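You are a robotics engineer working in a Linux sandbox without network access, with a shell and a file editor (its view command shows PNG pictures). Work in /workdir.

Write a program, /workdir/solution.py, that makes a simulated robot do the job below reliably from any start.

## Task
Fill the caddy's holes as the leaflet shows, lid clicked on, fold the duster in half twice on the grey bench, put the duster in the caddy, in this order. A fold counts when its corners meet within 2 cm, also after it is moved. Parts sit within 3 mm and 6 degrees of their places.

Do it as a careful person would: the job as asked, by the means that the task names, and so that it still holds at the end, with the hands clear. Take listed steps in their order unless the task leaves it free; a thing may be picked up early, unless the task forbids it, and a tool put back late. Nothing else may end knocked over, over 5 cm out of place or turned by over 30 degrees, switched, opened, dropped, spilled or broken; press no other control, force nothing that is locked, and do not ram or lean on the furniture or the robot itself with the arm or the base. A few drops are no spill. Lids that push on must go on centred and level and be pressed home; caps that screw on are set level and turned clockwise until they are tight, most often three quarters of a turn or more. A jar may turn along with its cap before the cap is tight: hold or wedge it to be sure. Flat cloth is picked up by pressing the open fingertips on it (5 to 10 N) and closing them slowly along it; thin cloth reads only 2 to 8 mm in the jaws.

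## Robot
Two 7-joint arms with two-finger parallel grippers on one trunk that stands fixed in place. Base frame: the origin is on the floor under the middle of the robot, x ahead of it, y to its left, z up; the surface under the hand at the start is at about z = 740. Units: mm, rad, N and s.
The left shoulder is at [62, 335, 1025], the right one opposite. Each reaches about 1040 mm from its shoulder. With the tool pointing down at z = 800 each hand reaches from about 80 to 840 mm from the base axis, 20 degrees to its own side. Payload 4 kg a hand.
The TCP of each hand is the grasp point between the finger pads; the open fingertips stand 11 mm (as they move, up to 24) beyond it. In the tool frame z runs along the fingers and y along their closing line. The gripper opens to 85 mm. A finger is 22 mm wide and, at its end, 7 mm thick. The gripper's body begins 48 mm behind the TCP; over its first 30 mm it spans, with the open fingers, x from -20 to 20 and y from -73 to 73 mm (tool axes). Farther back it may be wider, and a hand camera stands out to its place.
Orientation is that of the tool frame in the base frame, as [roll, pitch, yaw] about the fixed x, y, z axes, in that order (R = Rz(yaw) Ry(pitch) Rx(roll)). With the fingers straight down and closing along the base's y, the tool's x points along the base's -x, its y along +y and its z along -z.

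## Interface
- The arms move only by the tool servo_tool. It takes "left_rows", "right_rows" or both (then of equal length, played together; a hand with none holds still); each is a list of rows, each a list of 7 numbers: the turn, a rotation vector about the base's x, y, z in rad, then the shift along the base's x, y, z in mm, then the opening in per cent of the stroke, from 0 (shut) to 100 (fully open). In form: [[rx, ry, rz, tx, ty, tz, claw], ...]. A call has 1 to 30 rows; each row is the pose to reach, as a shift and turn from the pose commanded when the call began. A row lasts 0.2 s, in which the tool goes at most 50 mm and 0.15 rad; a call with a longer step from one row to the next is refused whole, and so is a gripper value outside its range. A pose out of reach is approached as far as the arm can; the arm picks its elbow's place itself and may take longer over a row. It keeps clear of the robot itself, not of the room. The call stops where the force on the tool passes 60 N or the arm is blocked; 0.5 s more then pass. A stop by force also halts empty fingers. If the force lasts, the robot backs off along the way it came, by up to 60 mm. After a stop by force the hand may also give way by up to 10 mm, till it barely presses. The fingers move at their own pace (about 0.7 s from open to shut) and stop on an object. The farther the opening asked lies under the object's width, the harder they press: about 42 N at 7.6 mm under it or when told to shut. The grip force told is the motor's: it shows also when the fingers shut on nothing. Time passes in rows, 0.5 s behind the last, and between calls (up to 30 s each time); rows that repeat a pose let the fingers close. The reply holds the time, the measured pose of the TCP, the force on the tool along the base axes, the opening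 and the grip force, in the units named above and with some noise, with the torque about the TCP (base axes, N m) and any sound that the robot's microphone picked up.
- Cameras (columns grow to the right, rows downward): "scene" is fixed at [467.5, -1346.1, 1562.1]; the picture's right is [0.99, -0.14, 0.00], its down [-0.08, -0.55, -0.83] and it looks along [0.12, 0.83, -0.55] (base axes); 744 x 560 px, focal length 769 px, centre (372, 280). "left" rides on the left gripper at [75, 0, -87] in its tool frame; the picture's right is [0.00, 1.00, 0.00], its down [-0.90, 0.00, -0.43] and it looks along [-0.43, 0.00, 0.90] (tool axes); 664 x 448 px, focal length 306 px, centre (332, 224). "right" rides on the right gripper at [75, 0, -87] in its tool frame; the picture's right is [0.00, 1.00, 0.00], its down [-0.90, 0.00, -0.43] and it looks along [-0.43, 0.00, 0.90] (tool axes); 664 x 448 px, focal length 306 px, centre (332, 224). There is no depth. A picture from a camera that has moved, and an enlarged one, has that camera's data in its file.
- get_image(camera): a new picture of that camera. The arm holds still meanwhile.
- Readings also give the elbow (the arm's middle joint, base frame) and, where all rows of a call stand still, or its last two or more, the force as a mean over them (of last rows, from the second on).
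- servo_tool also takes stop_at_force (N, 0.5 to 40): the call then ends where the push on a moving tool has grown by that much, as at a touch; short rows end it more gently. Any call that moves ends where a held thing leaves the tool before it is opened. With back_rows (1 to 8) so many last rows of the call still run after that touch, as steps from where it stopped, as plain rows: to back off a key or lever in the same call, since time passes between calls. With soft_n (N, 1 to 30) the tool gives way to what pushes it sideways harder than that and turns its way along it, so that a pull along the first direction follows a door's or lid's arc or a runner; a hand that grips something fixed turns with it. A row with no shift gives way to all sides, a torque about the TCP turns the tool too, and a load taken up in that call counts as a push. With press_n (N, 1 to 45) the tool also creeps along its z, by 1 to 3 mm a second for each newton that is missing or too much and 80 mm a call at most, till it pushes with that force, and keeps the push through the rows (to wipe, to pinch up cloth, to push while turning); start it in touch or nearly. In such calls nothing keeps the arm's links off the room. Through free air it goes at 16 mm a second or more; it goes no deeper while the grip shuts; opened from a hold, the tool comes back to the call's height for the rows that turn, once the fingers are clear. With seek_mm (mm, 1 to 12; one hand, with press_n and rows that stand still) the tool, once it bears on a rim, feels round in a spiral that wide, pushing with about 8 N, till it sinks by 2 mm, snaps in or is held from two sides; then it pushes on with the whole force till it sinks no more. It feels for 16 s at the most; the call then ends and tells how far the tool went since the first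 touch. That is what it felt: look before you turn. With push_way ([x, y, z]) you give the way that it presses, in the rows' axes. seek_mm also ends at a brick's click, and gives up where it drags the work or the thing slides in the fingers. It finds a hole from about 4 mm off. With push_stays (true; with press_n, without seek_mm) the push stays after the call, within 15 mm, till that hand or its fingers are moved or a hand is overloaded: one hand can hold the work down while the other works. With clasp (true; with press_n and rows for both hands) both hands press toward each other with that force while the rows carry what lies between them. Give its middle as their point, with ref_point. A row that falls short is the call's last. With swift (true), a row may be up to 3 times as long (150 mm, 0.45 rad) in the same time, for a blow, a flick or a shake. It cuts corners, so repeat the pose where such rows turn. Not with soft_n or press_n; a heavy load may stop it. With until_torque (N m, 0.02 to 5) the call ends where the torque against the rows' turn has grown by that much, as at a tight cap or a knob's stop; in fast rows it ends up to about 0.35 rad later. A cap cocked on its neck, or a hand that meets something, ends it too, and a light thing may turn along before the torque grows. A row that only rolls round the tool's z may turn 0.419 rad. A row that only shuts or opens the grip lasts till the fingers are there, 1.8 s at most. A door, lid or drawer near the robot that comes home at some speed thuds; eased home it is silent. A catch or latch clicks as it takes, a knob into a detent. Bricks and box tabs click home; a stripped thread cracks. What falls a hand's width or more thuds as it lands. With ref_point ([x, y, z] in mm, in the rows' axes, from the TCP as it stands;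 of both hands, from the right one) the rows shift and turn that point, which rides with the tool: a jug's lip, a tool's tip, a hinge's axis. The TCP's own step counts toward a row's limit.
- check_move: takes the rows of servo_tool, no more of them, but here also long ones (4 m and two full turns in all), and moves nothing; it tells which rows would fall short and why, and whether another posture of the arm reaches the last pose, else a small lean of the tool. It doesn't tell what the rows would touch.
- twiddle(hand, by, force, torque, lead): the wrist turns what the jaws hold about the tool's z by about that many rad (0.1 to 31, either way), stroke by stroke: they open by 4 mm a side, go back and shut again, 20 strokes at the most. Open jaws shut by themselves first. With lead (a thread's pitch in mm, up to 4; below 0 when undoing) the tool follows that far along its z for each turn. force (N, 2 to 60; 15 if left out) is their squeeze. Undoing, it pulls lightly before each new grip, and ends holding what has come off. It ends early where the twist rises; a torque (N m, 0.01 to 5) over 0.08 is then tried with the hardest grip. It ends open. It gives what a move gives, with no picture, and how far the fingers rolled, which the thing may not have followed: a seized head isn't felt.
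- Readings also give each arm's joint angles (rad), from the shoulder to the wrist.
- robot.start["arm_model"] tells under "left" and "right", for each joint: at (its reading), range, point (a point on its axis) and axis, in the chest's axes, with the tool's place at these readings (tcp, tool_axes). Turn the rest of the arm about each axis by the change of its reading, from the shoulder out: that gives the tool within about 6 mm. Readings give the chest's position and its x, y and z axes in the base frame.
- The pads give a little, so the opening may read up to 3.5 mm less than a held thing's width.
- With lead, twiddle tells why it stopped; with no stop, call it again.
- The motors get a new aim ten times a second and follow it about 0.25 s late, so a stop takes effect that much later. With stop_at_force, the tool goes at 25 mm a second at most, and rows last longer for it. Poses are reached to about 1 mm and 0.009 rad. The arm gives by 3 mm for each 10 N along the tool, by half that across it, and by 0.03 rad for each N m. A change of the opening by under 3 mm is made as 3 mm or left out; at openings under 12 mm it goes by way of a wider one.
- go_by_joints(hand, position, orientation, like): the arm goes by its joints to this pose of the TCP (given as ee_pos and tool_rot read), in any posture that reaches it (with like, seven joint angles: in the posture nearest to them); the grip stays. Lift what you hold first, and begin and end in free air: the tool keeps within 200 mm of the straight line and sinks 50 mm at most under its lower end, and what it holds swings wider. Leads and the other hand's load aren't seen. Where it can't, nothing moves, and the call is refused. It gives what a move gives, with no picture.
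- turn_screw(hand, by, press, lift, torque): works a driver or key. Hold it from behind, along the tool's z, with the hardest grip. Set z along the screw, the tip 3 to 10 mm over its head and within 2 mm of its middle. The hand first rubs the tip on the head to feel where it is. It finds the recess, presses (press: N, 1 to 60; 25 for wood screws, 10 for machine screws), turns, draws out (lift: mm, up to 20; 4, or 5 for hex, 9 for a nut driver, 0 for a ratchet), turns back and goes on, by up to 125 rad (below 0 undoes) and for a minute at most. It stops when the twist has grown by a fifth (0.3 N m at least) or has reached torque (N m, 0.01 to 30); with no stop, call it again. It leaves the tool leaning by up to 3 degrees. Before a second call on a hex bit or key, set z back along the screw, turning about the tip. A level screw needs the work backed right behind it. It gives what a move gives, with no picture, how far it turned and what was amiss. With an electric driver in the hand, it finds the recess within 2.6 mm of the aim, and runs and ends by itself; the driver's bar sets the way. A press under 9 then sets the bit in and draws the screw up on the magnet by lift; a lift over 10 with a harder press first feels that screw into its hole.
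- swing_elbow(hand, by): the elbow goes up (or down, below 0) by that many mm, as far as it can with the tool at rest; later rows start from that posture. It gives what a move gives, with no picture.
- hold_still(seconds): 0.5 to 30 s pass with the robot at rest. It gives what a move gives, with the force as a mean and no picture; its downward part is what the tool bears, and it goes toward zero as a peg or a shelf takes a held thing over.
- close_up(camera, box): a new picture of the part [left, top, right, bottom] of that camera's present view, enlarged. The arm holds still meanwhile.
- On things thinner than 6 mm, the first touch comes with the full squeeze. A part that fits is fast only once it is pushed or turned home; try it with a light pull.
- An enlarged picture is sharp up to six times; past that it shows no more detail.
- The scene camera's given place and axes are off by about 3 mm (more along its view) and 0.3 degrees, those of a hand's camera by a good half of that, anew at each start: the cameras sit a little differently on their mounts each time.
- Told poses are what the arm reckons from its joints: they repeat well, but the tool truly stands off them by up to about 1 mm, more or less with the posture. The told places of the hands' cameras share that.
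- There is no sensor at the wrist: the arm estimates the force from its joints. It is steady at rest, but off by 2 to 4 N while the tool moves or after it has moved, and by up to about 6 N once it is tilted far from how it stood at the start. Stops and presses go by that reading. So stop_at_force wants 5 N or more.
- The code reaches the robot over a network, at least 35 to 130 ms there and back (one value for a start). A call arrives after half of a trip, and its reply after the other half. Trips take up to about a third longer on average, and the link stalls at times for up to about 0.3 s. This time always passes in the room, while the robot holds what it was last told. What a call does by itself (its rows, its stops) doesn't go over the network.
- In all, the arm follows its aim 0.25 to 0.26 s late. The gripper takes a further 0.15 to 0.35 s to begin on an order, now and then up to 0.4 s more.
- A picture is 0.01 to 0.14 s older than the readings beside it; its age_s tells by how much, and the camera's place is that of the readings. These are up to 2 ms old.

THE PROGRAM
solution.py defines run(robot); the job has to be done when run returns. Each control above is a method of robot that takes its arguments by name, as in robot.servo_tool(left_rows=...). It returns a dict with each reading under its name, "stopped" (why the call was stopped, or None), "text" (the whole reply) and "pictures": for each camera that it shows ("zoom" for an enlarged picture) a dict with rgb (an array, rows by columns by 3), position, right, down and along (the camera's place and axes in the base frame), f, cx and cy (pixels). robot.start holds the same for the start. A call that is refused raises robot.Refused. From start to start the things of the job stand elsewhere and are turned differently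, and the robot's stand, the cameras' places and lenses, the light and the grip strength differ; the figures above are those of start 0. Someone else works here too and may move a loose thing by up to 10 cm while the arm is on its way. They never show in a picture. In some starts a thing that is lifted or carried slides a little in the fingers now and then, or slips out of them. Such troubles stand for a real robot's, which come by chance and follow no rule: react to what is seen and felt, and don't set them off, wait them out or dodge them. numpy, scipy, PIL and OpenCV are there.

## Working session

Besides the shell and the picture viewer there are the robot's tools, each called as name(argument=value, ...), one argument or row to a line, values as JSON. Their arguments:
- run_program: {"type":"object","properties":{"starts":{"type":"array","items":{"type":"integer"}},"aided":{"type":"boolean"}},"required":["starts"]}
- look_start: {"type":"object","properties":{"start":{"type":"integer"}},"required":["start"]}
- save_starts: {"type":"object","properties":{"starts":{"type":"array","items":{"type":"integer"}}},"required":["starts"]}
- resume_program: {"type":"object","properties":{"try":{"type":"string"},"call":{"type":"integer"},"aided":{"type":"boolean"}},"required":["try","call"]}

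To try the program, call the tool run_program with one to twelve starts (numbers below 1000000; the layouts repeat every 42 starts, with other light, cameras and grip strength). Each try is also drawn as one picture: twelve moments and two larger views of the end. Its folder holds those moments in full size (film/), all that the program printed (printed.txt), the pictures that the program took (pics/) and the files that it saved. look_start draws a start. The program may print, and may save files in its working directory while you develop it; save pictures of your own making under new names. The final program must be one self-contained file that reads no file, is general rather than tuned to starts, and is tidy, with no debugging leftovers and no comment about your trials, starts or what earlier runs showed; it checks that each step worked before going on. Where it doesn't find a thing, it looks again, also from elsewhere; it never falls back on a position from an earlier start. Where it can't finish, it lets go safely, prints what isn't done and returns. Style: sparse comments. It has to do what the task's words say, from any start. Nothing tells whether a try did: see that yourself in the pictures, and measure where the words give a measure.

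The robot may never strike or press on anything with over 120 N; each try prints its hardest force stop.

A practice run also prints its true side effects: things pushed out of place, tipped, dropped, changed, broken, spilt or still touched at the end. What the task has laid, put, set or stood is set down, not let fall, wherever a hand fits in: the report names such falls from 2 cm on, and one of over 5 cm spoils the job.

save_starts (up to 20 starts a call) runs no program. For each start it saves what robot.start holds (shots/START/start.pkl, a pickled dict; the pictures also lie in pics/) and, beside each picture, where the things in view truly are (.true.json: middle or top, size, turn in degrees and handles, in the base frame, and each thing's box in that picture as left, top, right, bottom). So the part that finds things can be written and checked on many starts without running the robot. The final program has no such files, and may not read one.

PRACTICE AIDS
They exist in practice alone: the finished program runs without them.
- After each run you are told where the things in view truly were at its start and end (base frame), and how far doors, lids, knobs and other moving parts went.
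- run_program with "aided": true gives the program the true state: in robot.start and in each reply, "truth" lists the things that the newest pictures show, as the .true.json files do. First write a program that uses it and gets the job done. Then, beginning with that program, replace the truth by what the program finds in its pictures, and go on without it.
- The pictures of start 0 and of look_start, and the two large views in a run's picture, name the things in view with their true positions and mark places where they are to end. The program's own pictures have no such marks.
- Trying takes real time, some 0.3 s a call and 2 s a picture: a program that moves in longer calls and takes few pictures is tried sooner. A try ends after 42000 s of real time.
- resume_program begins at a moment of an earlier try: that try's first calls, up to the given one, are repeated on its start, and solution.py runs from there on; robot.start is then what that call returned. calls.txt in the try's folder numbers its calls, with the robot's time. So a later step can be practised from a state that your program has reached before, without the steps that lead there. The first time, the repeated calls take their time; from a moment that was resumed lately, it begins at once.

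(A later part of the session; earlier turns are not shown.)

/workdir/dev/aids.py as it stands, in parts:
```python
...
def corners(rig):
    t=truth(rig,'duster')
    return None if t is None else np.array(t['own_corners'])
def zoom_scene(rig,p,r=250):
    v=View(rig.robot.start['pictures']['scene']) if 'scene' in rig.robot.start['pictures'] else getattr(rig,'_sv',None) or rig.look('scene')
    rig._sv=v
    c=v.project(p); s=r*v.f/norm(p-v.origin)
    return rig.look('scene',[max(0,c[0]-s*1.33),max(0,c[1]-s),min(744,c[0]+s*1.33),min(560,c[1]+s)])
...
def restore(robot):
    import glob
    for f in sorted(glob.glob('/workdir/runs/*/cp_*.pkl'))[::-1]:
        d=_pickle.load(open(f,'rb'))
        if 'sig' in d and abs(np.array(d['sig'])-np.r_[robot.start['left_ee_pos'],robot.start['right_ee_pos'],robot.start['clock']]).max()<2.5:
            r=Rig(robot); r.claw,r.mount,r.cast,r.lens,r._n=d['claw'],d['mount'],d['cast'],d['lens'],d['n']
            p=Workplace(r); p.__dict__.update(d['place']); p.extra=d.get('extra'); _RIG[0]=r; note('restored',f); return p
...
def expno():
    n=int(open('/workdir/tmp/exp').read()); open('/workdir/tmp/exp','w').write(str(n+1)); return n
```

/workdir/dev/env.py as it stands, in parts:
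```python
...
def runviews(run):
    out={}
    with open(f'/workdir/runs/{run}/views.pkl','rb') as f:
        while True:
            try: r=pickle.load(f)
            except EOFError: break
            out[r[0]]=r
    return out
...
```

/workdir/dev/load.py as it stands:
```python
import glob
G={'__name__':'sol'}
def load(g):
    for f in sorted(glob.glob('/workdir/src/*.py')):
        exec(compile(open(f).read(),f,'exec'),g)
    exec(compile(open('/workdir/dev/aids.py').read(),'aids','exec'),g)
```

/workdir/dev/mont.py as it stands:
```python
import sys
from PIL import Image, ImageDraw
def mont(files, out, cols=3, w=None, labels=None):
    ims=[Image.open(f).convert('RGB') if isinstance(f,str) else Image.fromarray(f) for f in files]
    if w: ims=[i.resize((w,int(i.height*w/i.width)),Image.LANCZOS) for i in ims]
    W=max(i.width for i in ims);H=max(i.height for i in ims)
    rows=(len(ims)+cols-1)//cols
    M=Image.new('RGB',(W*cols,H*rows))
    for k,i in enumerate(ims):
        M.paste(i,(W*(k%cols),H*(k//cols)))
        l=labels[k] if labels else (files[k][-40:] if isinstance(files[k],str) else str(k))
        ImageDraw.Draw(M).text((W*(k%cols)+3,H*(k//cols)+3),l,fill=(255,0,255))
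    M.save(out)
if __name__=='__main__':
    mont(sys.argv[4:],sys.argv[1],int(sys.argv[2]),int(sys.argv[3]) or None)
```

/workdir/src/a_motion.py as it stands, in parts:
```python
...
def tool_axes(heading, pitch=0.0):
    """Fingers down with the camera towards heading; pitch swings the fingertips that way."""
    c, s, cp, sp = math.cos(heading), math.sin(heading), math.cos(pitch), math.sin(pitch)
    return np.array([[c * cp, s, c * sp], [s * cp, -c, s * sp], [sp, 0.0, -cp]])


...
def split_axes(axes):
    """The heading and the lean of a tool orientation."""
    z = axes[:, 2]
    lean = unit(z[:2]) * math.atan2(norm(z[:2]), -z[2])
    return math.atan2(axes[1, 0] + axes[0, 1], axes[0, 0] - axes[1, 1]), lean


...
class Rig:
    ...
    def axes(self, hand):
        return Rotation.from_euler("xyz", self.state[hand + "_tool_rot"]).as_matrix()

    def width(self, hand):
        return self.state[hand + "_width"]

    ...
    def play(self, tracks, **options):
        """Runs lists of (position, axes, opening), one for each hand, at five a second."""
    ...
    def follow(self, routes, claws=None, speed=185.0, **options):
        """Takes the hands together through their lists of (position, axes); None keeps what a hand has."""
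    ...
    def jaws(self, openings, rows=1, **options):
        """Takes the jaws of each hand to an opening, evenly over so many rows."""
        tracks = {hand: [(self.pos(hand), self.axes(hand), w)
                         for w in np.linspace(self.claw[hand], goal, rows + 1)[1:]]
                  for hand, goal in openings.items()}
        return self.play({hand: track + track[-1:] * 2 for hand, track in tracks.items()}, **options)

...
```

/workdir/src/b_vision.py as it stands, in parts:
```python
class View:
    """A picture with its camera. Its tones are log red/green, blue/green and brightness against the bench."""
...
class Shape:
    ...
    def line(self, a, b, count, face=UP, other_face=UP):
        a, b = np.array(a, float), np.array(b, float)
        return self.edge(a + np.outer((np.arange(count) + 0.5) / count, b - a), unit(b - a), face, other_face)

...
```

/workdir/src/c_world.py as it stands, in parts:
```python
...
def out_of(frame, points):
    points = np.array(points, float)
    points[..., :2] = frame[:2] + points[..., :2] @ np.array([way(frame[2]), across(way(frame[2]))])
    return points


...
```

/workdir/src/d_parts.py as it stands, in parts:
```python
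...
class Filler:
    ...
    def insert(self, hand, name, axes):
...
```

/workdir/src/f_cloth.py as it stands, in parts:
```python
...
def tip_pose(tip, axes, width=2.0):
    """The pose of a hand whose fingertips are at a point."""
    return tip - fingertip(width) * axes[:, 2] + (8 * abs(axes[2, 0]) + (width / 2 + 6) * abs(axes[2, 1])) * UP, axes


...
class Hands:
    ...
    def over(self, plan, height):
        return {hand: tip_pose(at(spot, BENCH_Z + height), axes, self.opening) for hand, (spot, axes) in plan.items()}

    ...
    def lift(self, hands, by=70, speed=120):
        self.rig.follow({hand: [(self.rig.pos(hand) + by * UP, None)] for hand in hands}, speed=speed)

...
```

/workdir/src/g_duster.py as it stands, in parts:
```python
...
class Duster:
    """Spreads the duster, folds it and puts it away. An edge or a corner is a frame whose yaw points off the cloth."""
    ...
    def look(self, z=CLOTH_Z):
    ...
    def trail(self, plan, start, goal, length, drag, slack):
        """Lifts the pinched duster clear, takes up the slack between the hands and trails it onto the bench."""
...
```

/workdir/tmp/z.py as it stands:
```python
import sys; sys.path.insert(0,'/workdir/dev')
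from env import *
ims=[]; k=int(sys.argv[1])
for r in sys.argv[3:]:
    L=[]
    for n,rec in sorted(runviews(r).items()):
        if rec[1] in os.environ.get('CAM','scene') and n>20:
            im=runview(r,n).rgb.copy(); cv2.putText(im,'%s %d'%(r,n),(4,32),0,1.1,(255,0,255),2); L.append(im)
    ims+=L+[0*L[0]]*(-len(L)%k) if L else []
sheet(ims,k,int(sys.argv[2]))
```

```bash
cd /workdir && cat src/d_parts.py
```

```text
PITCHES = (0.0, 0.2, -0.2, 0.4, -0.35, 0.6)
CAN_TOP = CADDY_FLOOR + 42
LID_SEAT = CADDY_FLOOR + 34.5
HOVER = 56.0


def grip_point(name, pose, axes):
    """Where the TCP is when it holds a part that rests in this pose."""
    width, height, depth = GRIPS[name]
    above_ground = width / 2 if is_lying(pose[1]) else height
    depth = min(depth, (above_ground - 1.5 - 9 * abs(axes[2, 0])) / -axes[2, 2])
    return pose[0] + height * pose[1][:, 2] - (fingertip(width) - depth) * axes[:, 2]


def headroom(name, axes):
    """How far a hand rises from its grip to be clear of a part."""
    return (GRIPS[name][0] / 2 if is_lying(axes) else SIZES[name][1] - GRIPS[name][1]) + 42


def heading_of(axes):
    return bearing(across(axes[:, 1]))


def cheapest(options):
    return min(options, key=lambda option: option[0])


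class Filler:
    """Puts the parts into the caddy. A hold is a part's pose in the tool frame."""

    def __init__(self, place):
        self.place, self.rig = place, place.rig
        self.hand = self.part = self.hold = self.source = self.lost_at = None
        self.fell = self.upside_down = False
        self.empty = []

    def seat(self, name):
        if name == "lid":
            return at(self.place.parts["can"][0], LID_SEAT), turn(self.place.caddy[2] * UP)
        return at(out_of(self.place.caddy, HOLES[name]), CADDY_FLOOR), turn(self.place.caddy[2] * UP)

    def stance(self, hand, name, pose, pitch, turns=None, seated=False):
        """The cost and the tool axes of the best way to hold a part in this pose, headed by one of turns from its yaw."""
        place = self.place
        outward, yaw = bearing(pose[0] - SHOULDER[hand]), row_of(name, *pose)[2]
        balls = hand_balls(GRIPS[name][0] + (10 if seated else 22))
        parked = placed(hand_balls(STROKE), *PARK[OTHER[hand]])
        options = [(math.inf, None)]
        for swing in turns or np.arange(0, 6.28, math.pi / (2 if name == "bar" else 12)):
            axes = tool_axes(yaw + swing, pitch)
            pos = grip_point(name, pose, axes)
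            effort = max(strain(hand, pos, axes), strain(hand, at(pos, 890), axes))
            if effort >= 1:
                continue
            swept = np.concatenate([placed(balls, pos + z * UP, axes) for z in (0, 25, 60)])
            room = place.clearance(swept, (name, "can") if pose[0][2] > BLOCK_TOP + 12 else (name,), parked)
            if room > 1.5:
                cost = 1.5 * effort ** 2 + 0.15 * abs(wrap(yaw + swing - outward)) + max(0, 12 - room) / 5
                options.append((cost + max(0, 10 - place.heap_distance(swept)) / 6 + 0.3 * seated * abs(math.sin(swing)), axes))
        return cheapest(options)

    def carry_plan(self, hand, name, source, goal, seated=False, turns=None, pitches=PITCHES, tip_by=0.0):
        """The cheapest (cost, hand, axes to pick with, axes to put down with) between two poses."""
        best = (math.inf, hand, None, None)
        for pitch in pitches:
            if 3 * abs(pitch) < best[0]:
                cost, pick = self.stance(hand, name, source, pitch, turns)
                if cost < math.inf:
                    more, put = self.stance(hand, name, goal, pitch + tip_by, None if tip_by else turns, seated)
                    best = cheapest([best, (cost + more + 3 * abs(pitch), hand, pick, put)])
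        return best

    def free_spots(self, name):
        """Free places on the bench that both hands get at, the best first."""
        place = self.place
        spots = lattice(np.arange(320, 700, 20), np.arange(-260, 460, 20), [BENCH_Z])
        room = place.room_on_bench(spots) + 25
        for other, (origin, _) in place.parts.items():
            if other != name:
                room = np.minimum(room, np.linalg.norm(spots[:, :2] - origin[:2], axis=1) - SIZES[other][0])
        if len(place.heap):
            room = np.minimum(room, np.linalg.norm(spots[:, None, :2] - place.heap, axis=2).min(1))
        far = np.max([np.linalg.norm(spots[:, :2] - SHOULDER[hand][:2], axis=1) for hand in HANDS], 0)
        cost = np.maximum(far - 600, 0) / 60 + np.maximum(130 - room, 0) / 30 + np.abs(spots[:, 1]) / 400
        return spots[room > 65][np.argsort(cost[room > 65])]

    def ways_onward(self, name):
        """Plans that take a standing part to its seat, or to where the other hand gets it."""
        source, seat = self.place.parts[name], self.seat(name)
        plans = [(*self.carry_plan(hand, name, source, seat, True), None) for hand in HANDS]
        if cheapest(plans)[0] > 4:
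            for spot, hand in itertools.product(self.free_spots(name)[:12:6], HANDS):
                last = "left" if seat[0][1] > 0 else "right"
                goal = spot, turn(bearing(spot - SHOULDER[last]) * UP)
                cost, *first = self.carry_plan(hand, name, source, goal)
                if cost < math.inf and norm(spot - source[0]) > 40:
                    plans.append((cost + 2 + self.carry_plan(last, name, goal, seat, True)[0], *first, goal))
        return plans

    def ways_up(self, name):
        """Plans that stand a lying part up, or lay it where that can be done."""
        source, plans = self.place.parts[name], []
        for spot, hand in itertools.product(self.free_spots(name)[:24:8], HANDS):
            outward = bearing(spot - SHOULDER[hand])
            upright = spot, turn(outward * UP)
            laid = pose_of(resting(name, self.place.ground, True), at(spot, outward + math.pi))
            for swing, pitches, tip_by in ((math.pi, (0.9, 1.05), -math.pi / 2), (0.0, (-0.55, -0.7), math.pi / 2)):
                plans.append((*self.carry_plan(hand, name, source, upright, False, [swing], pitches, tip_by), upright))
                cost, *rest = self.carry_plan(hand, name, source, laid, False, [swing])
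                plans.append((cost + 8, *rest, laid))
        return plans

    def sight(self, hand, name):
        """Looks closely at a resting part and takes its exact place."""
        place = self.place
        origin, axes = place.parts[name]
        lying, known = is_lying(axes), row_of(name, origin, axes)
        view = self.rig.peer(hand, origin + SIZES[name][1] * 0.6 * axes[:, 2], 55).without([], place.heap)
        poses = resting(name, place.ground, True) if lying else standing(origin[2])
        spin = 0.04 if lying else 0.07 * (name == "bar")
        rows = lattice(np.arange(-15, 16, 2.5), np.arange(-15, 16, 2.5), np.arange(-12, 13, 3) * spin if spin else [0])
        row, score = search(SHAPES[name], [view], poses, known + rows, (1, 1, spin), 1.5, 0.4, 2)
        note("sight", name, row, score, row - known)
        if score > 0.27:
            place.parts[name] = pose_of(poses, row)
        return score > 0.27

    def settle(self, hand, pos, axes):
        """Takes out what is left between the hand and a pose."""
        rig = self.rig
        if norm(rig.pos(hand) - pos) > 0.35 or Rotation.from_matrix(rig.axes(hand) @ axes.T).magnitude() > 0.006:
            rig.move(hand, pos, axes, speed=40)

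    def pick(self, hand, name, axes):
        place, rig = self.place, self.rig
        width, planned = GRIPS[name][0], place.parts[name]
        above = grip_point(name, planned, axes) + headroom(name, planned[1]) * UP
        place.travel(hand, above, axes, claw=min(width + 22, STROKE))
        if not self.sight(hand, name):
            raise Failed(f"the {name} is not where it was")
        pose = place.parts[name]
        axes = pose[1] @ planned[1].T @ axes
        pos = grip_point(name, pose, axes)
        rig.move(hand, at(pos, above[2] - 15), axes)
        rig.move(hand, pos, axes, speed=60, stop_at_force=12)
        if rig.pos(hand)[2] > pos[2] + 4:
            raise Failed(f"the fingers met something at the {name}")
        self.settle(hand, pos, axes)
        rig.jaws({hand: width - 10}, 4)
        note("grip", name, rig.width(hand), rig.state[hand + "_finger_force"], rig.pos(hand) - pos)
        self.check_grip(name)
        del place.parts[name]
        self.source = pose, axes
        self.hold = rig.axes(hand).T @ (pose[0] - rig.pos(hand)) * [1, 0, 1], axes.T @ pose[1]
        rig.shift(hand, 22 * UP, speed=80)

    def holds(self, name):
        return abs(self.rig.width(self.hand) - GRIPS[name][0] + 1) < 3.5 and self.rig.claw[self.hand] < GRIPS[name][0] - 5

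    def check_grip(self, name):
        if not self.holds(name):
            raise Failed(f"the {name} is not in the jaws")

    def held_pose(self, hand):
        return self.rig.pos(hand) + self.rig.axes(hand) @ self.hold[0], self.rig.axes(hand) @ self.hold[1]

    def carry(self, hand, name, origin, axes):
        """Brings the held part to a place, and sees how far it has slid along the fingers."""
        rig, shape = self.rig, SHAPES[name]
        self.check_grip(name)
        self.place.travel(hand, origin - axes @ self.hold[0], axes, load=part_balls(name, *self.hold))
        self.check_grip(name)
        origin, own = self.held_pose(hand)
        view = rig.peer(hand, origin + SIZES[name][1] * 0.6 * own[:, 2], 50)
        slides = np.arange(-20, 24, 0.25)
        judge = shape.score if name == "brush" else shape.edge_score
        scores = judge([view], origin + np.outer(slides, axes[:, 2]), np.tile(own, (len(slides), 1, 1)), 0.7)
        slid = slides[np.argmax(scores - 0.003 * np.abs(slides))]
        note("slide", name, slid, scores.max(), true_hold(self.rig, hand, name, origin, own))
        if abs(slid) > 2:
            self.hold = self.hold[0] + [0, 0, slid], self.hold[1]

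    def sight_caddy(self, hand, name, held):
        """Takes the caddy's exact place from a close view of its holes."""
        place = self.place
        view = self.rig.peer(hand, at(self.seat(name)[0], BLOCK_TOP), 95).without([held] + place.hulls())
        shape = block_shape(PARTS[PARTS.index(name):])
        hole = at(HOLES[name], 0)
        poses = standing(lambda rows: BENCH_Z + rows[:, 3], pivot=hole)
        start = np.array([*out_of(place.caddy, hole)[:2], place.caddy[2], 0])
        rows = start + lattice(np.arange(-12, 13, 3), np.arange(-12, 13, 3), (-0.04, 0, 0.04), [0])
        row, score = search(shape, [view], poses, rows, (1, 1, 0.01, 1), 2, 0.5, 2)
        note("block", name, (row - start) * [1, 1, 57.3, 1], score, shape.edge_score([view], *poses(row[None]), 0.5))
        if score < 0.2 or shape.edge_score([view], *poses(row[None]), 0.5)[0] < 0.48 or abs(row[3]) > 5:
            raise Failed("the caddy is not where it was")
        place.set_caddy(at(pose_of(poses, row)[0], row[2]))

    def sight_can(self, hand, held):
        origin, axes = self.seat("can")
        view = self.rig.peer(hand, at(origin, CAN_TOP), 55).without([held])
        rim = Shape([(25, 0), (25, 1)]).ring(25, 0, 60, 1).spot("cream", [(8, 0, -4), (0, 12, -4), (0, -12, -4)])
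        rows = at(origin, 0) + lattice(np.arange(-12, 13, 2), np.arange(-12, 13, 2), [0])
        row, score = search(rim, [view], standing(CAN_TOP), rows, (1, 1, 0), 1.2, 0.4, 1)
        note("rim", row[:2] - origin[:2], score)
        if score < 0.3:
            raise Failed("the open can is not where it was")
        self.place.parts["can"] = at(row, origin[2]), axes

    def hover_offset(self, name, axes):
        """From its target to where a held part leaves the camera a free view of it."""
        radius, height = SIZES[name]
        ahead, eye = at(way(heading_of(axes)), 0), axes @ (CAMERA_AT - self.hold[0])
        hidden = max(radius + (radius - eye @ ahead) * (HOVER + z) / (eye[2] - z) for z in (0, height))
        return HOVER * UP - (hidden + radius + 8) * ahead

    def insert(self, hand, name, axes):
        place, rig = self.place, self.rig
        planned = place.caddy[2]
        mouth = CAN_TOP if name == "lid" else BLOCK_TOP
        self.carry(hand, name, at(self.seat(name)[0], mouth) + self.hover_offset(name, axes), axes)
        held = part_hull(name, *self.held_pose(hand), 3)
        if name == "lid":
            self.sight_can(hand, held)
        else:
            self.sight_caddy(hand, name, held)
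        axes, seat = turn((place.caddy[2] - planned) * UP) @ axes, self.seat(name)
        home = seat[0] - axes @ self.hold[0]
        entry = home + (mouth - seat[0][2]) * UP
        rig.follow({hand: [(at(home, rig.pos(hand)[2]), axes), (entry + 4 * UP, axes)]}, speed=90)
        self.check_grip(name)
        self.settle(hand, entry + 4 * UP, axes)
        rig.sounds = ""
        rig.move(hand, entry - 6 * UP, axes, speed=15)
        on_rim = rig.pos(hand)[2] > entry[2] - 2.7
        note("entry", name, rig.pos(hand) - entry, rig.force(hand))
        self.check_grip(name)
        if on_rim:
            rig.shift(hand, 3 * UP)
            self.feel_round(hand)
        elif name != "lid":
            rig.shift(hand, (home[2] - rig.pos(hand)[2]) * UP, speed=20)
        note("home", name, rig.pos(hand) - home, rig.force(hand))
        if rig.pos(hand)[2] > home[2] + 8:
            raise Failed(f"the {name} did not go into its hole")
        self.let_go(hand, name, seat)
        if name == "lid":
            self.press_lid(hand, axes)

    def feel_round(self, hand):
        self.rig.jaws({hand: self.rig.claw[hand]}, 2, press_n=8, seek_mm=4, push_way=[0, 0, -1])

    def press_lid(self, hand, axes):
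        """Presses the middle of the lid with the fingertips, harder and harder till it clicks."""
        rig = self.rig
        clear = rig.pos(hand)
        corner = [-7 * np.sign(round(axes[2, 0], 1)), 0, fingertip(12)]
        touch = self.place.parts["lid"][0] + 12.5 * UP - axes @ corner
        rig.jaws({hand: 12}, 2)
        rig.move(hand, touch + 8 * UP, axes, speed=70)
        rig.move(hand, touch + 2 * UP, axes, speed=12)
        for force in (8, 15, 22, 30, 38, 45):
            if force == 15 and rig.pos(hand)[2] > touch[2] + 3.5:
                self.feel_round(hand)
            if force <= 15 or "snap" not in rig.sounds:
                rig.jaws({hand: 12}, 2, press_n=force, push_way=[0, 0, -1])
                note("press", force, rig.pos(hand) - touch, rig.force(hand), rig.sounds)
        rig.shift(hand, 15 * UP, speed=40)
        rig.move(hand, clear, axes, claw=70)
        if "snap" not in rig.sounds:
            self.upside_down = self.fell
            raise Failed("the lid did not click on")

    def let_go(self, hand, name, pose):
        self.rig.jaws({hand: GRIPS[name][0] + 10}, 3)
        self.place.parts[name] = pose
        self.rig.shift(hand, headroom(name, pose[1]) * UP, speed=90)

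    def set_down(self, hand, name, pose, axes):
        self.carry(hand, name, pose[0] + 24 * UP, axes)
        self.rig.move(hand, pose[0] - axes @ self.hold[0] - 0.5 * UP, axes, speed=25)
        self.let_go(hand, name, (pose[0], axes @ self.hold[1]))

    def turn_over(self, giver, name, spot):
        """Passes the held part to the other hand, which takes it by its other end and stands it on the spot."""
        place, rig, taker = self.place, self.rig, OTHER[giver]
        width, height, depth = GRIPS[name]
        pitch = math.asin(self.source[1][2, 0]) + math.pi / 2
        self.carry(giver, name, at((min(spot[0], 520), 0), 930), tool_axes(-SIDE[giver] * math.pi / 2, pitch))
        axes = leaning(0.0, [0, SIDE[giver] * math.pi / 2])
        foot = fingertip(width) - depth + height
        pos = self.held_pose(giver)[0] - (foot - SIZES[name][1]) * axes[:, 2]
        place.travel(taker, pos - 90 * axes[:, 2], axes, claw=width + 20)
        rig.move(taker, pos, axes, speed=60)
        rig.jaws({taker: width - 10}, 4)
        if abs(rig.width(taker) - width) > 4:
            rig.jaws({taker: STROKE})
            rig.shift(taker, -90 * axes[:, 2])
            raise Failed(f"the {name} could not be passed from hand to hand")
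        rig.jaws({giver: width + 20}, 3)
        rig.shift(giver, -90 * rig.axes(giver)[:, 2])
        self.hand, self.hold = taker, (foot * UP, tool_axes(0.0).T)
        self.source, self.upside_down = ((spot, np.eye(3)), tool_axes(0.0)), False
        place.park(giver)
        self.set_down(taker, name, *self.source)

    def ways_aside(self, name):
        """Plans that stand a part on a free spot."""
        goals = [(spot, np.eye(3)) for spot in self.free_spots(None)[:12:6]]
        return [(*self.carry_plan(hand, name, self.place.parts[name], goal), goal) for goal in goals for hand in HANDS]

    def advance(self, name):
        """Carries a part one stage on its way, or a neighbour out of the way; tells whether the part is in its place."""
        parts = self.place.parts
        plans = [(*plan, name) for plan in (self.ways_up if is_lying(parts[name][1]) else self.ways_onward)(name)]
        for other in PARTS[PARTS.index(name) + 1:]:
            blocked = all(plan[0] == math.inf for plan in plans)
            if blocked and other in parts and not is_lying(parts[other][1]) and norm(parts[other][0] - parts[name][0]) < 110:
                plans += [(*plan, other) for plan in self.ways_aside(other)]
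        cost, hand, pick, put, goal, name = cheapest(plans + [(math.inf, None, None, None, None, name)])
        note("plan", name, np.array([p[0] for p in plans]), hand, goal is None)
        if cost == math.inf:
            raise Failed(f"no hand can take the {name} to its place")
        self.hand, self.part = hand, name
        self.place.park(OTHER[hand])
        self.pick(hand, name, pick)
        if self.upside_down:
            self.turn_over(hand, name, self.free_spots(name)[0])
        elif goal is not None:
            self.set_down(hand, name, goal, put)
        else:
            self.insert(hand, name, put)
            return True
        return False

    def recover(self, name):
        """Frees the hand after a trouble, and forgets where the part is unless it is in sight."""
        place, rig, hand = self.place, self.rig, self.hand
        if name not in place.parts:
            self.lost_at = rig.pos(hand)
        rig.shift(hand, max(0.0, 850 - rig.pos(hand)[2]) * UP, speed=60)
        if self.holds(name) and name not in place.parts:
            with contextlib.suppress(Failed):
                self.set_down(hand, name, *self.source)
        self.fell |= name not in place.parts
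        if name in place.parts and not self.sight(hand, name):
            self.forget(name)
        place.seek_caddy()

    def forget(self, name):
        spot = row_of(name, *self.place.parts.pop(name))[:2]
        self.empty.append(spot)
        self.lost_at = spot if self.lost_at is None else self.lost_at

    def fit(self, name):
        self.lost_at, self.empty, self.fell, self.upside_down = None, [], False, False
        for _ in range(10):
            self.hand = None
            if name not in self.place.parts:
                self.place.seek_part(name, self.lost_at, self.empty)
            try:
                if self.advance(name):
                    return
            except Failed as trouble:
                print(f"{trouble}; trying again")
                note("TROUBLE", trouble)
                if self.hand is None:
                    self.forget(name)
                else:
                    self.recover(self.part)
        raise Failed(f"the {name} could not be put in its place")
```

```bash
cd /workdir && cat dev/env.py; python3 - <<'E'
import json
t=json.load(open('shots/21/pics/000_scene.true.json')) if __import__('os').path.exists('shots/21/pics/000_scene.true.json') else None
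import glob; print(glob.glob('shots/21/*')+glob.glob('shots/21/pics/*'))
E
tail -c 2500 runs/024_start21/printed.txt; ls runs/024_start21 runs/025_start21
```

```text
import sys,pickle,json,glob,os; sys.path.insert(0,'/workdir/dev')
import load; load.load(globals())
from mont import mont
from PIL import Image
def mkview(d):
    v=View.__new__(View); v.__dict__.update(d); return v
def fileview(png):
    d=json.load(open(png[:-4]+'.json')); d['rgb']=np.array(Image.open(png).convert('RGB')); return View(d)
def true_of(s):
    T={}
    for k in (s%42,s%42+42,s%42+84):
        for f in glob.glob(f'/workdir/shots/{k}/pics/*.true.json'):
            for t in json.load(open(f))['things']: T[t['name']]=t
    return T
def mkview(d,cast=None):
    return View(dict(rgb=d['rgb'],position=d['origin'],right=d['frame'][:,0],down=d['frame'][:,1],along=d['frame'][:,2],f=d['f'],cx=d['centre'][0]+.5,cy=d['centre'][1]+.5),cast)
def draw(im,v,shape,origins,axes,col=(0,255,0),k=1):
    p,t,seen=shape.outline(v,origins,axes)
    for q in v.project(p[0][seen[0]]):
        if abs(q).max()<5000: cv2.circle(im,tuple(np.round(((q+.5)*k-.5)*16).astype(int).tolist()),16,col,-1,cv2.LINE_AA,4)
    return im
def runviews(run):
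    out={}
    with open(f'/workdir/runs/{run}/views.pkl','rb') as f:
        while True:
            try: r=pickle.load(f)
            except EOFError: break
            out[r[0]]=r
    return out
def runfile(run,n):
    fs=sorted(f for f in glob.glob(f'/workdir/runs/{run}/pics/*.png') if not os.path.basename(f).startswith('000_'))
    fs.sort(key=lambda f:int(os.path.basename(f).split('_')[0]))
    ks=sorted(runviews(run)); return fs[len(fs)-len(ks)+ks.index(n)]
def runview(run,n):
    r=runviews(run)[n]; f=runfile(run,n)
    d=json.load(open(f[:-4]+'.json')); d['rgb']=np.array(Image.open(f).convert('RGB')); v=View(d,r[3])
    if r[2]: v.ride(*r[2])
    v.state=r[4]; v.cam=r[1]; v.hand=r[2]
    return v
def sheet(ims,cols,w=500,out='/workdir/tmp/a.png'):
    h=int(w*ims[0].shape[0]/ims[0].shape[1]); ims=[cv2.resize(np.ascontiguousarray(i),(w,h),interpolation=cv2.INTER_AREA) for i in ims]
    ims+= [0*ims[0]]*(-len(ims)%cols)
    Image.fromarray(np.vstack([np.hstack(ims[i:i+cols]) for i in range(0,len(ims),cols)])).save(out)
def layout(s):
    b,c,l,d,parts,box=pickle.load(open('/workdir/tmp/layouts.pkl','rb'))[s%42]
    p=Workplace(None); p.bench,p.caddy,p.leaflet=b,c,l; p.duster=d; p.start_parts=parts; p.box=box
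    p.parts={n:(at(out_of(c,HOLES[n]),CADDY_FLOOR),np.eye(3)) for n in HOLES}
    return p
def plan_im(p,polys=(),label=''):
    im=np.full((200,300,3),255,np.uint8); f=lambda q:np.c_[160-np.array(q)[:,1]/6.2,195-np.array(q)[:,0]/6.2].astype(np.int32)
    R=lambda fr,a,b,c=None:out_of(fr,[(a,b),(-a,b),(-a,-b if c is None else c),(a,-b if c is None else c)])
    cv2.polylines(im,[f(R(p.bench,360,620))],True,(0,0,0)); cv2.fillPoly(im,[f(R(p.caddy,113,155))],(200,150,90)); cv2.fillPoly(im,[f(R(p.caddy,113,-71,-155))],(130,60,30)); cv2.fillPoly(im,[f(R(p.leaflet,210,100))],(150,150,255))
    cv2.fillPoly(im,[f(p.box)],(240,220,0))
    for q in f(list(p.start_parts.values())): cv2.circle(im,tuple(q.tolist()),3,(0,0,200),-1)
    for h in HANDS: cv2.circle(im,tuple(f([SHOULDER[h]])[0].tolist()),int(712/6.2),(0,180,0))
    for q in polys: cv2.polylines(im,[f(q)],True,(255,0,0))
    cv2.putText(im,label,(2,12),0,0.45,(255,0,255)); return im
def looks(run,cams=('left',),r=260,mark=True):
    ims=[]
    for n,rec in sorted(runviews(run).items()):
        if rec[1] not in cams: continue
        v=runview(run,n); t=[t for t in v.state.get('truth') or [] if t['name']=='duster']
        if rec[1]=='scene':
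            h=v.rgb.shape[0]; im=cv2.resize(v.rgb[:,(v.rgb.shape[1]-h)//2:][:,:h],(520,520))
        else:
            y=v.yellow()
            if y.sum()<800 or v.origin[2]<1000 or v.f>345: continue
            c=v.on_level(np.argwhere(y).mean(0)[::-1],742) if not t else t[0]['centre']
            s=np.linspace(r,-r,520); P=at(c,742)+np.dstack([*np.meshgrid(s,s,indexing='ij'),np.zeros((520,520))])
            im=cv2.remap(v.rgb,v.project(P).astype(np.float32),None,cv2.INTER_CUBIC)
            if t and mark:
                for i,k in enumerate(t[0]['own_corners']):
                    q=v.on_level(v.project(np.array(k)),742); cv2.circle(im,(int(260-(q[1]-c[1])*260/r),int(260-(q[0]-c[0])*260/r)),4,[(255,0,0),(0,160,0),(0,0,255),(255,255,255)][i],-1)
        cv2.putText(im,'%s %d'%(run,n),(4,22),0,0.7,(255,0,255),2); ims.append(im)
    return ims
['shots/21/start.pkl', 'shots/21/pics', 'shots/21/pics/000_scene.png', 'shots/21/pics/000_left.json', 'shots/21/pics/000_left.png', 'shots/21/pics/000_scene.json', 'shots/21/pics/000_scene.true.json', 'shots/21/pics/000_right.true.json', 'shots/21/pics/000_right.png', 'shots/21/pics/000_left.true.json', 'shots/21/pics/000_right.json']
3.6 84.8 [[494, 93, 813], [538, 97, 813], [527, 89, 802], [486, 95, 803]]
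3.6 84.8 [[561, 128, 798], [559, 161, 798], [553, 153, 790], [538, 124, 791]]
3.6 84.8 [[568, 104, 742], [577, 123, 741], [563, 113, 741], [548, 98, 744]]
runs/024_start21:
calls.txt
film
film.png
notes.txt
pics
printed.txt
solution.py
trace.txt
views.pkl

runs/025_start21:
calls.txt
film
film.png
notes.txt
pics
printed.txt
solution.py
trace.txt
views.pkl
```

```bash
cd /workdir && sed -e 's/ J\[[^]]*\]//g' -e 's/ F\[[^]]*\]//g' runs/025_start21/trace.txt | cut -c1-330; python3 - <<'E'
import sys; sys.path.insert(0,'dev')
from env import *
r=runviews('024_start21'); k=sorted(r)[-1]
print([t for t in r[k][4]['truth'] if t['name']=='duster'])
E
CAM=scene,right python3 tmp/z.py 3 520 024_start21 025_start21
```

```text
196 t360.1 (4s) servo_tool {'left_rows': 20, 'right_rows': 20} l [518.9 221.1 822.7] hd90 lean[ -0. -20.] w84.8 r [519.3  58.9 829.2] hd-90 lean[-0. 35.] w84.8  C[[364, 80, 742], [675, 79, 741], [680, 84, 741], [366, 80, 741]] 
197 t361.6 (6s) servo_tool {'left_rows': 4} l [518.4 222.2 759.7] hd90 lean[ -0. -20.] w84.8  C[[364, 80, 742], [675, 79, 741], [680, 84, 741], [366, 80, 741]] 
198 t362.6 (8s) servo_tool {'left_rows': 2} l [519.6 221.7 755.6] hd90 lean[  0. -20.] w84.8  C[[364, 80, 742], [675, 79, 741], [680, 84, 741], [366, 80, 741]] 
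199 t364.3 (13s) servo_tool {'left_rows': 3, 'press_n': 7, 'push_way': [0, 0, -1]} l [520.1 221.4 755.2] hd90 lean[  0. -20.] w84.8  C[[364, 80, 742], [675, 79, 741], [680, 84, 741], [366, 80, 741]] 
200 t369.8 (33s) servo_tool {'left_rows': 14, 'press_n': 7, 'push_way': [0, 0, -1]} l [519.9 221.3 767.4] hd90 lean[  0. -20.] w3.6  C[[377, 108, 742], [667, 109, 741], [672, 113, 741], [376, 106, 741]] 
201 t371.6 (39s) servo_tool {'left_rows': 6} l [519.1 221.5 823.3] hd90 lean[  0. -20.] w3.6  C[[393, 117, 742], [648, 118, 741], [653, 122, 741], [392, 115, 741]] 
202 t374.0 (48s) servo_tool {'right_rows': 9} r [518.9 106.9 762.8] hd-90 lean[ 0. 34.] w69.9  C[[395, 117, 742], [643, 116, 741], [649, 120, 741], [393, 115, 741]] 
203 t374.0 (50s) get_image {'camera': 'right'}  
204 t382.9 (94s) servo_tool {'right_rows': 11} r [518.7 101.4 770.7] hd-90 lean[-0. 35.] w4.4  C[[426, 98, 742], [604, 101, 743], [613, 96, 742], [398, 116, 743]] 
205 t382.9 (96s) get_image {'camera': 'right'}  
206 t386.1 (117s) servo_tool {'left_rows': 11, 'right_rows': 11} l [410.3 221.2 915.4] hd90 lean[ -0. -19.] w3.6 r [409.8 107.8 914. ] hd-90 lean[ 0. 19.] w3.9  C[[384, 84, 815], [407, 99, 804], [409, 85, 796], [390, 110, 756]] 
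207 t387.1 (124s) servo_tool {'left_rows': 2, 'right_rows': 2, 'stop_at_force': 6} l [410.7 227.7 915.5] hd90 lean[  0. -17.] w3.6 r [409.5 100.6 915.2] hd-90 lean[ 0. 18.] w3.9  C[[386, 72, 818], [409, 92, 804], [414, 77, 798], [382, 109, 757]] 
208 t390.4 (146s) servo_tool {'left_rows': 13, 'right_rows': 13} l [569.  227.7 769.8] hd90 lean[ -0. -18.] w3.6 r [569.6 101.5 772.3] hd-89 lean[ 0. 18.] w3.9  C[[489, 76, 744], [499, 88, 740], [498, 72, 741], [436, 110, 743]] 
209 t392.8 (162s) servo_tool {'left_rows': 3, 'right_rows': 3} l [569.5 228.2 769.3] hd90 lean[ -0. -18.] w13.5 r [569.9 101.7 773. ] hd-89 lean[ 0. 18.] w14.0  C[[482, 76, 744], [494, 89, 740], [494, 72, 742], [432, 112, 743]] 
210 t395.7 (172s) servo_tool {'left_rows': 11, 'right_rows': 11} l [624.5 228.5 839.7] hd90 lean[ -0. -18.] w29.6 r [623.9 100.8 839.9] hd-89 lean[ 0. 17.] w29.9  C[[485, 81, 742], [493, 88, 741], [491, 75, 742], [439, 119, 743]] 
211 t401.7 (176s) servo_tool {'right_rows': 27} r [ 169.4 -759.9  949.2] hd-46 lean[-0.  0.] w85.3  C[[485, 81, 742], [493, 88, 741], [491, 75, 742], [439, 119, 743]] 
212 t401.7 (176s) close_up {'camera': 'scene', 'box': [120, 126, 287, 252]}  
[{'name': 'duster', 'centre': [544.0, 203.0, 747.0], 'corners': [[631.0, 207.0, 775.0], [495.0, 270.0, 745.0], [440.0, 198.0, 741.0], [548.0, 98.0, 744.0]], 'top_z': 777.0, 'own_corners': [[568.0, 104.0, 742.0], [577.0, 123.0, 741.0], [563.0, 113.0, 741.0], [548.0, 98.0, 744.0]], 'lies_open': 0.23}]
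```

View /workdir/tmp/a.png

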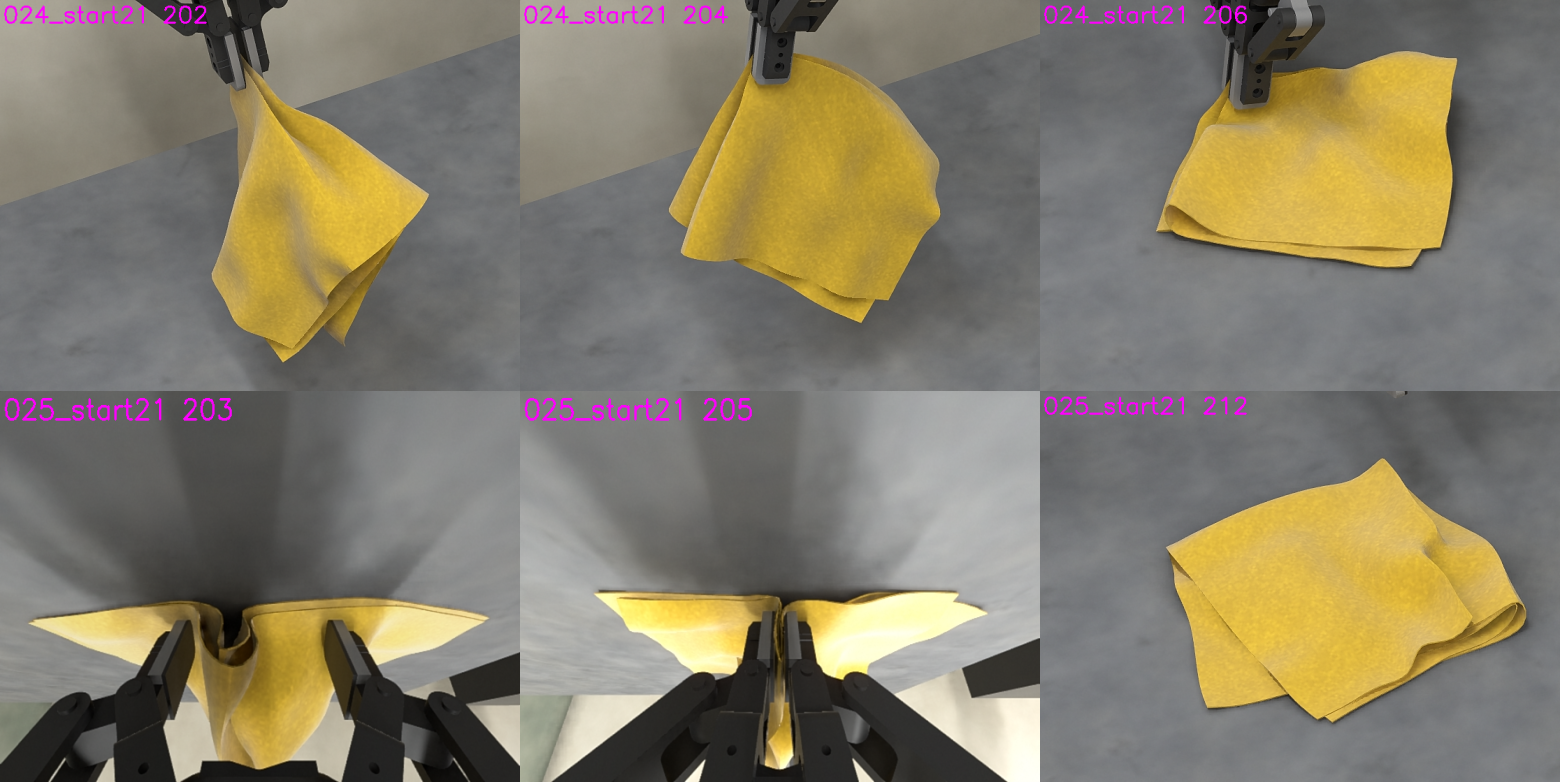

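```bash
cd /workdir && cat > solution.py <<'E'
import os; os.environ['OPENBLAS_NUM_THREADS']='1'
import sys; sys.path.insert(0,'/workdir/dev')
import load; load.load(globals())
def run(robot):
    place=restore(robot); d=Duster(place); d.middle,line=place.extra; h,rig=d.hands,d.rig
    rig._sv=View(__import__('pickle').load(open('/workdir/shots/21/start.pkl','rb'))['pictures']['scene'])
    def P(tag): print(tag,rig.width('left'),rig.width('right'),str(corners(rig).astype(int).tolist()).replace(' ',''))
    def Z(p,r=110): zoom_scene(rig,p,r); P('z')
    e=expno(); away=(np.array([170.,-760,950]),tool_axes(-0.8))
    h.opening=(84,60)[e]; hd=line[2]; H,hb=((100,28),(130,45))[e]
    O=out_of(line,(62,0)); N=out_of(line,(-33,0))
    def pose(xy,z,head,pitch,w=3): return tip_pose(at(xy,740+z),tool_axes(head,pitch),w)
    plan={'left':(at(O,hd),tool_axes(hd,-0.35))}
    B=lambda z,w:pose(N,z,hd+math.pi,-0.6,w)
    h.go({**h.over(plan,70),'right':pose(N-60*way(hd),90,hd+math.pi,-0.6,70)},h.opening)
    for z,sp in ((7,80),(1,14)): rig.follow({'left':[h.over(plan,z)['left']]},speed=sp)
    rig.jaws({'left':h.opening},1,press_n=7,push_way=DOWN); rig.jaws({'left':0},12,press_n=7,push_way=DOWN)
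    h.lift(plan,H,60); P('lift')
    rig.follow({'right':[pose(N-60*way(hd),hb,hd+math.pi,-0.6,84)]},{'right':84},90); rig.look('right')
    rig.follow({'right':[B(hb,84)]},speed=70); rig.look('right')
    rig.play({'right':[(*B(hb,w),w) for w in list(np.linspace(84,0,9))+[0,0]]}); rig.look('right'); P('clamp')
    plan={k:(at(h.tip(k),split_axes(rig.axes(k))[0]),None) for k in HANDS}
    start=at((plan['left'][0]+plan['right'][0])/2,hd-math.pi/2); goal=start+[80,0,0]
    d.middle=start[:2]; h.opening=70
    d.trail(plan,start,goal,HALF,80,30); P('laid')
    rig.jaws({'right':30},2)
    rig.follow({'right':[(rig.pos('right')-70*rig.axes('right')[:,2],None)]},speed=80)
    h.go({'right':away},85); c=h.tip('left')[:2]; Z(at(c-[60,60],750))
    hd=split_axes(rig.axes('left'))[0]
    rig.follow({'left':[pose(c-[40,40],110,hd,-0.3),pose(c-[80,80],220,hd,-0.3)]},speed=100); Z(at(c-[80,80],870),130)
    rig.follow({'left':[pose(c+[x,-80],z,hd,-0.3) for x,z in ((-220,200),(-130,160),(10,25),(40,4))]},speed=100); Z(at(c-[40,100],750))
E
echo 0 > tmp/exp
```

```text
(no output)
```

resume_program(
  try="020_start21",
  call=195,
  aided=true,
)

```text
start 21: the program ran to its end; ended at 423 s after 23 calls; force stops 0; side effects: pk cloth is still touched; picture: runs/026_start21/film.png
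truly, at the start (base frame, mm): wooden caddy middle [560.0, -427.0, 757.0], turned -147.0 degrees; blue polish can middle [440.0, 119.0, 761.0], turned -165.0 degrees; white lime stick middle [455.0, -145.0, 768.0], turned 70.0 degrees; red rouge bar middle [416.0, -15.0, 771.0], turned 55.0 degrees; dabbing brush middle [384.0, -122.0, 781.0], turned -94.0 degrees; can lid middle [436.0, 245.0, 745.0], turned -158.0 degrees; duster middle [651.0, 141.0, 760.0], its own corners [[682.0, 242.0, 741.0], [663.0, 145.0, 741.0], [612.0, 3.0, 741.0], [648.0, 116.0, 756.0]], 19% lying open; grey bench top [675.0, -180.0, 740.0], turned -90.0 degrees; caddy top [583.0, -462.0, 746.0], turned -147.0 degrees
truly, at the end (base frame, mm): wooden caddy middle [560.0, -427.0, 757.0], turned -147.0 degrees; blue polish can middle [561.0, -292.0, 767.0], turned 139.0 degrees; white lime stick middle [505.0, -328.0, 774.0], turned 73.0 degrees; red rouge bar middle [463.0, -357.0, 777.0], turned 33.0 degrees; dabbing brush middle [423.0, -382.0, 788.0], turned -91.0 degrees; can lid middle [561.0, -292.0, 786.0], turned -169.0 degrees; duster middle [584.0, 106.0, 752.0], its own corners [[500.0, 58.0, 741.0], [561.0, 89.0, 741.0], [560.0, 95.0, 741.0], [489.0, 62.0, 741.0]], 22% lying open; grey bench top [675.0, -180.0, 740.0], turned -90.0 degrees; caddy top [583.0, -463.0, 746.0], turned -147.0 degrees
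lift 6.8 84.8 [[416,123,743],[625,129,741],[630,133,741],[417,122,742]]
clamp 6.8 2.9 [[418,122,742],[594,130,741],[611,136,742],[421,123,741]]
laid 6.8 2.9 [[487,109,742],[589,98,740],[565,69,741],[477,114,742]]
z 6.8 85.3 [[487,110,742],[586,98,741],[564,69,741],[477,114,742]]
z 6.8 85.3 [[505,86,813],[559,104,819],[549,103,801],[497,83,803]]
z 7.3 85.3 [[500,58,741],[561,89,741],[560,95,741],[489,62,741]]
```

resume_program(
  try="020_start21",
  call=195,
  aided=true,
)

```text
start 21: the program ran to its end; ended at 426 s after 23 calls; force stops 0; side effects: pk cloth is still touched; picture: runs/027_start21/film.png
truly, at the start (base frame, mm): wooden caddy middle [560.0, -427.0, 757.0], turned -147.0 degrees; blue polish can middle [440.0, 119.0, 761.0], turned -165.0 degrees; white lime stick middle [455.0, -145.0, 768.0], turned 70.0 degrees; red rouge bar middle [416.0, -15.0, 771.0], turned 55.0 degrees; dabbing brush middle [384.0, -122.0, 781.0], turned -94.0 degrees; can lid middle [436.0, 245.0, 745.0], turned -158.0 degrees; duster middle [651.0, 141.0, 760.0], its own corners [[682.0, 242.0, 741.0], [663.0, 145.0, 741.0], [612.0, 3.0, 741.0], [648.0, 116.0, 756.0]], 19% lying open; grey bench top [675.0, -180.0, 740.0], turned -90.0 degrees; caddy top [583.0, -462.0, 746.0], turned -147.0 degrees
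truly, at the end (base frame, mm): wooden caddy middle [560.0, -427.0, 757.0], turned -147.0 degrees; blue polish can middle [561.0, -292.0, 767.0], turned 139.0 degrees; white lime stick middle [505.0, -328.0, 774.0], turned 73.0 degrees; red rouge bar middle [463.0, -357.0, 777.0], turned 33.0 degrees; dabbing brush middle [423.0, -382.0, 788.0], turned -91.0 degrees; can lid middle [561.0, -292.0, 786.0], turned -169.0 degrees; duster middle [575.0, 113.0, 753.0], its own corners [[499.0, 44.0, 745.0], [542.0, 102.0, 740.0], [507.0, 118.0, 741.0], [502.0, 54.0, 741.0]], 21% lying open; grey bench top [675.0, -180.0, 740.0], turned -90.0 degrees; caddy top [583.0, -463.0, 746.0], turned -147.0 degrees
lift 2.3 60.1 [[456,127,742],[588,126,741],[596,129,741],[452,126,741]]
clamp 2.3 3.1 [[464,124,742],[580,122,741],[590,126,741],[456,126,741]]
laid 2.3 3.1 [[542,63,752],[561,73,741],[533,75,741],[529,78,755]]
z 2.3 84.8 [[530,64,742],[562,69,741],[525,73,741],[526,70,742]]
z 2.3 84.8 [[539,87,795],[557,104,795],[533,103,783],[530,84,788]]
z 2.3 84.8 [[499,44,745],[542,102,740],[507,118,741],[502,54,741]]
```

```bash
cd /workdir && CAM=scene,right python3 tmp/z.py 6 330 026_start21 027_start21
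```

```text
(no output)
```

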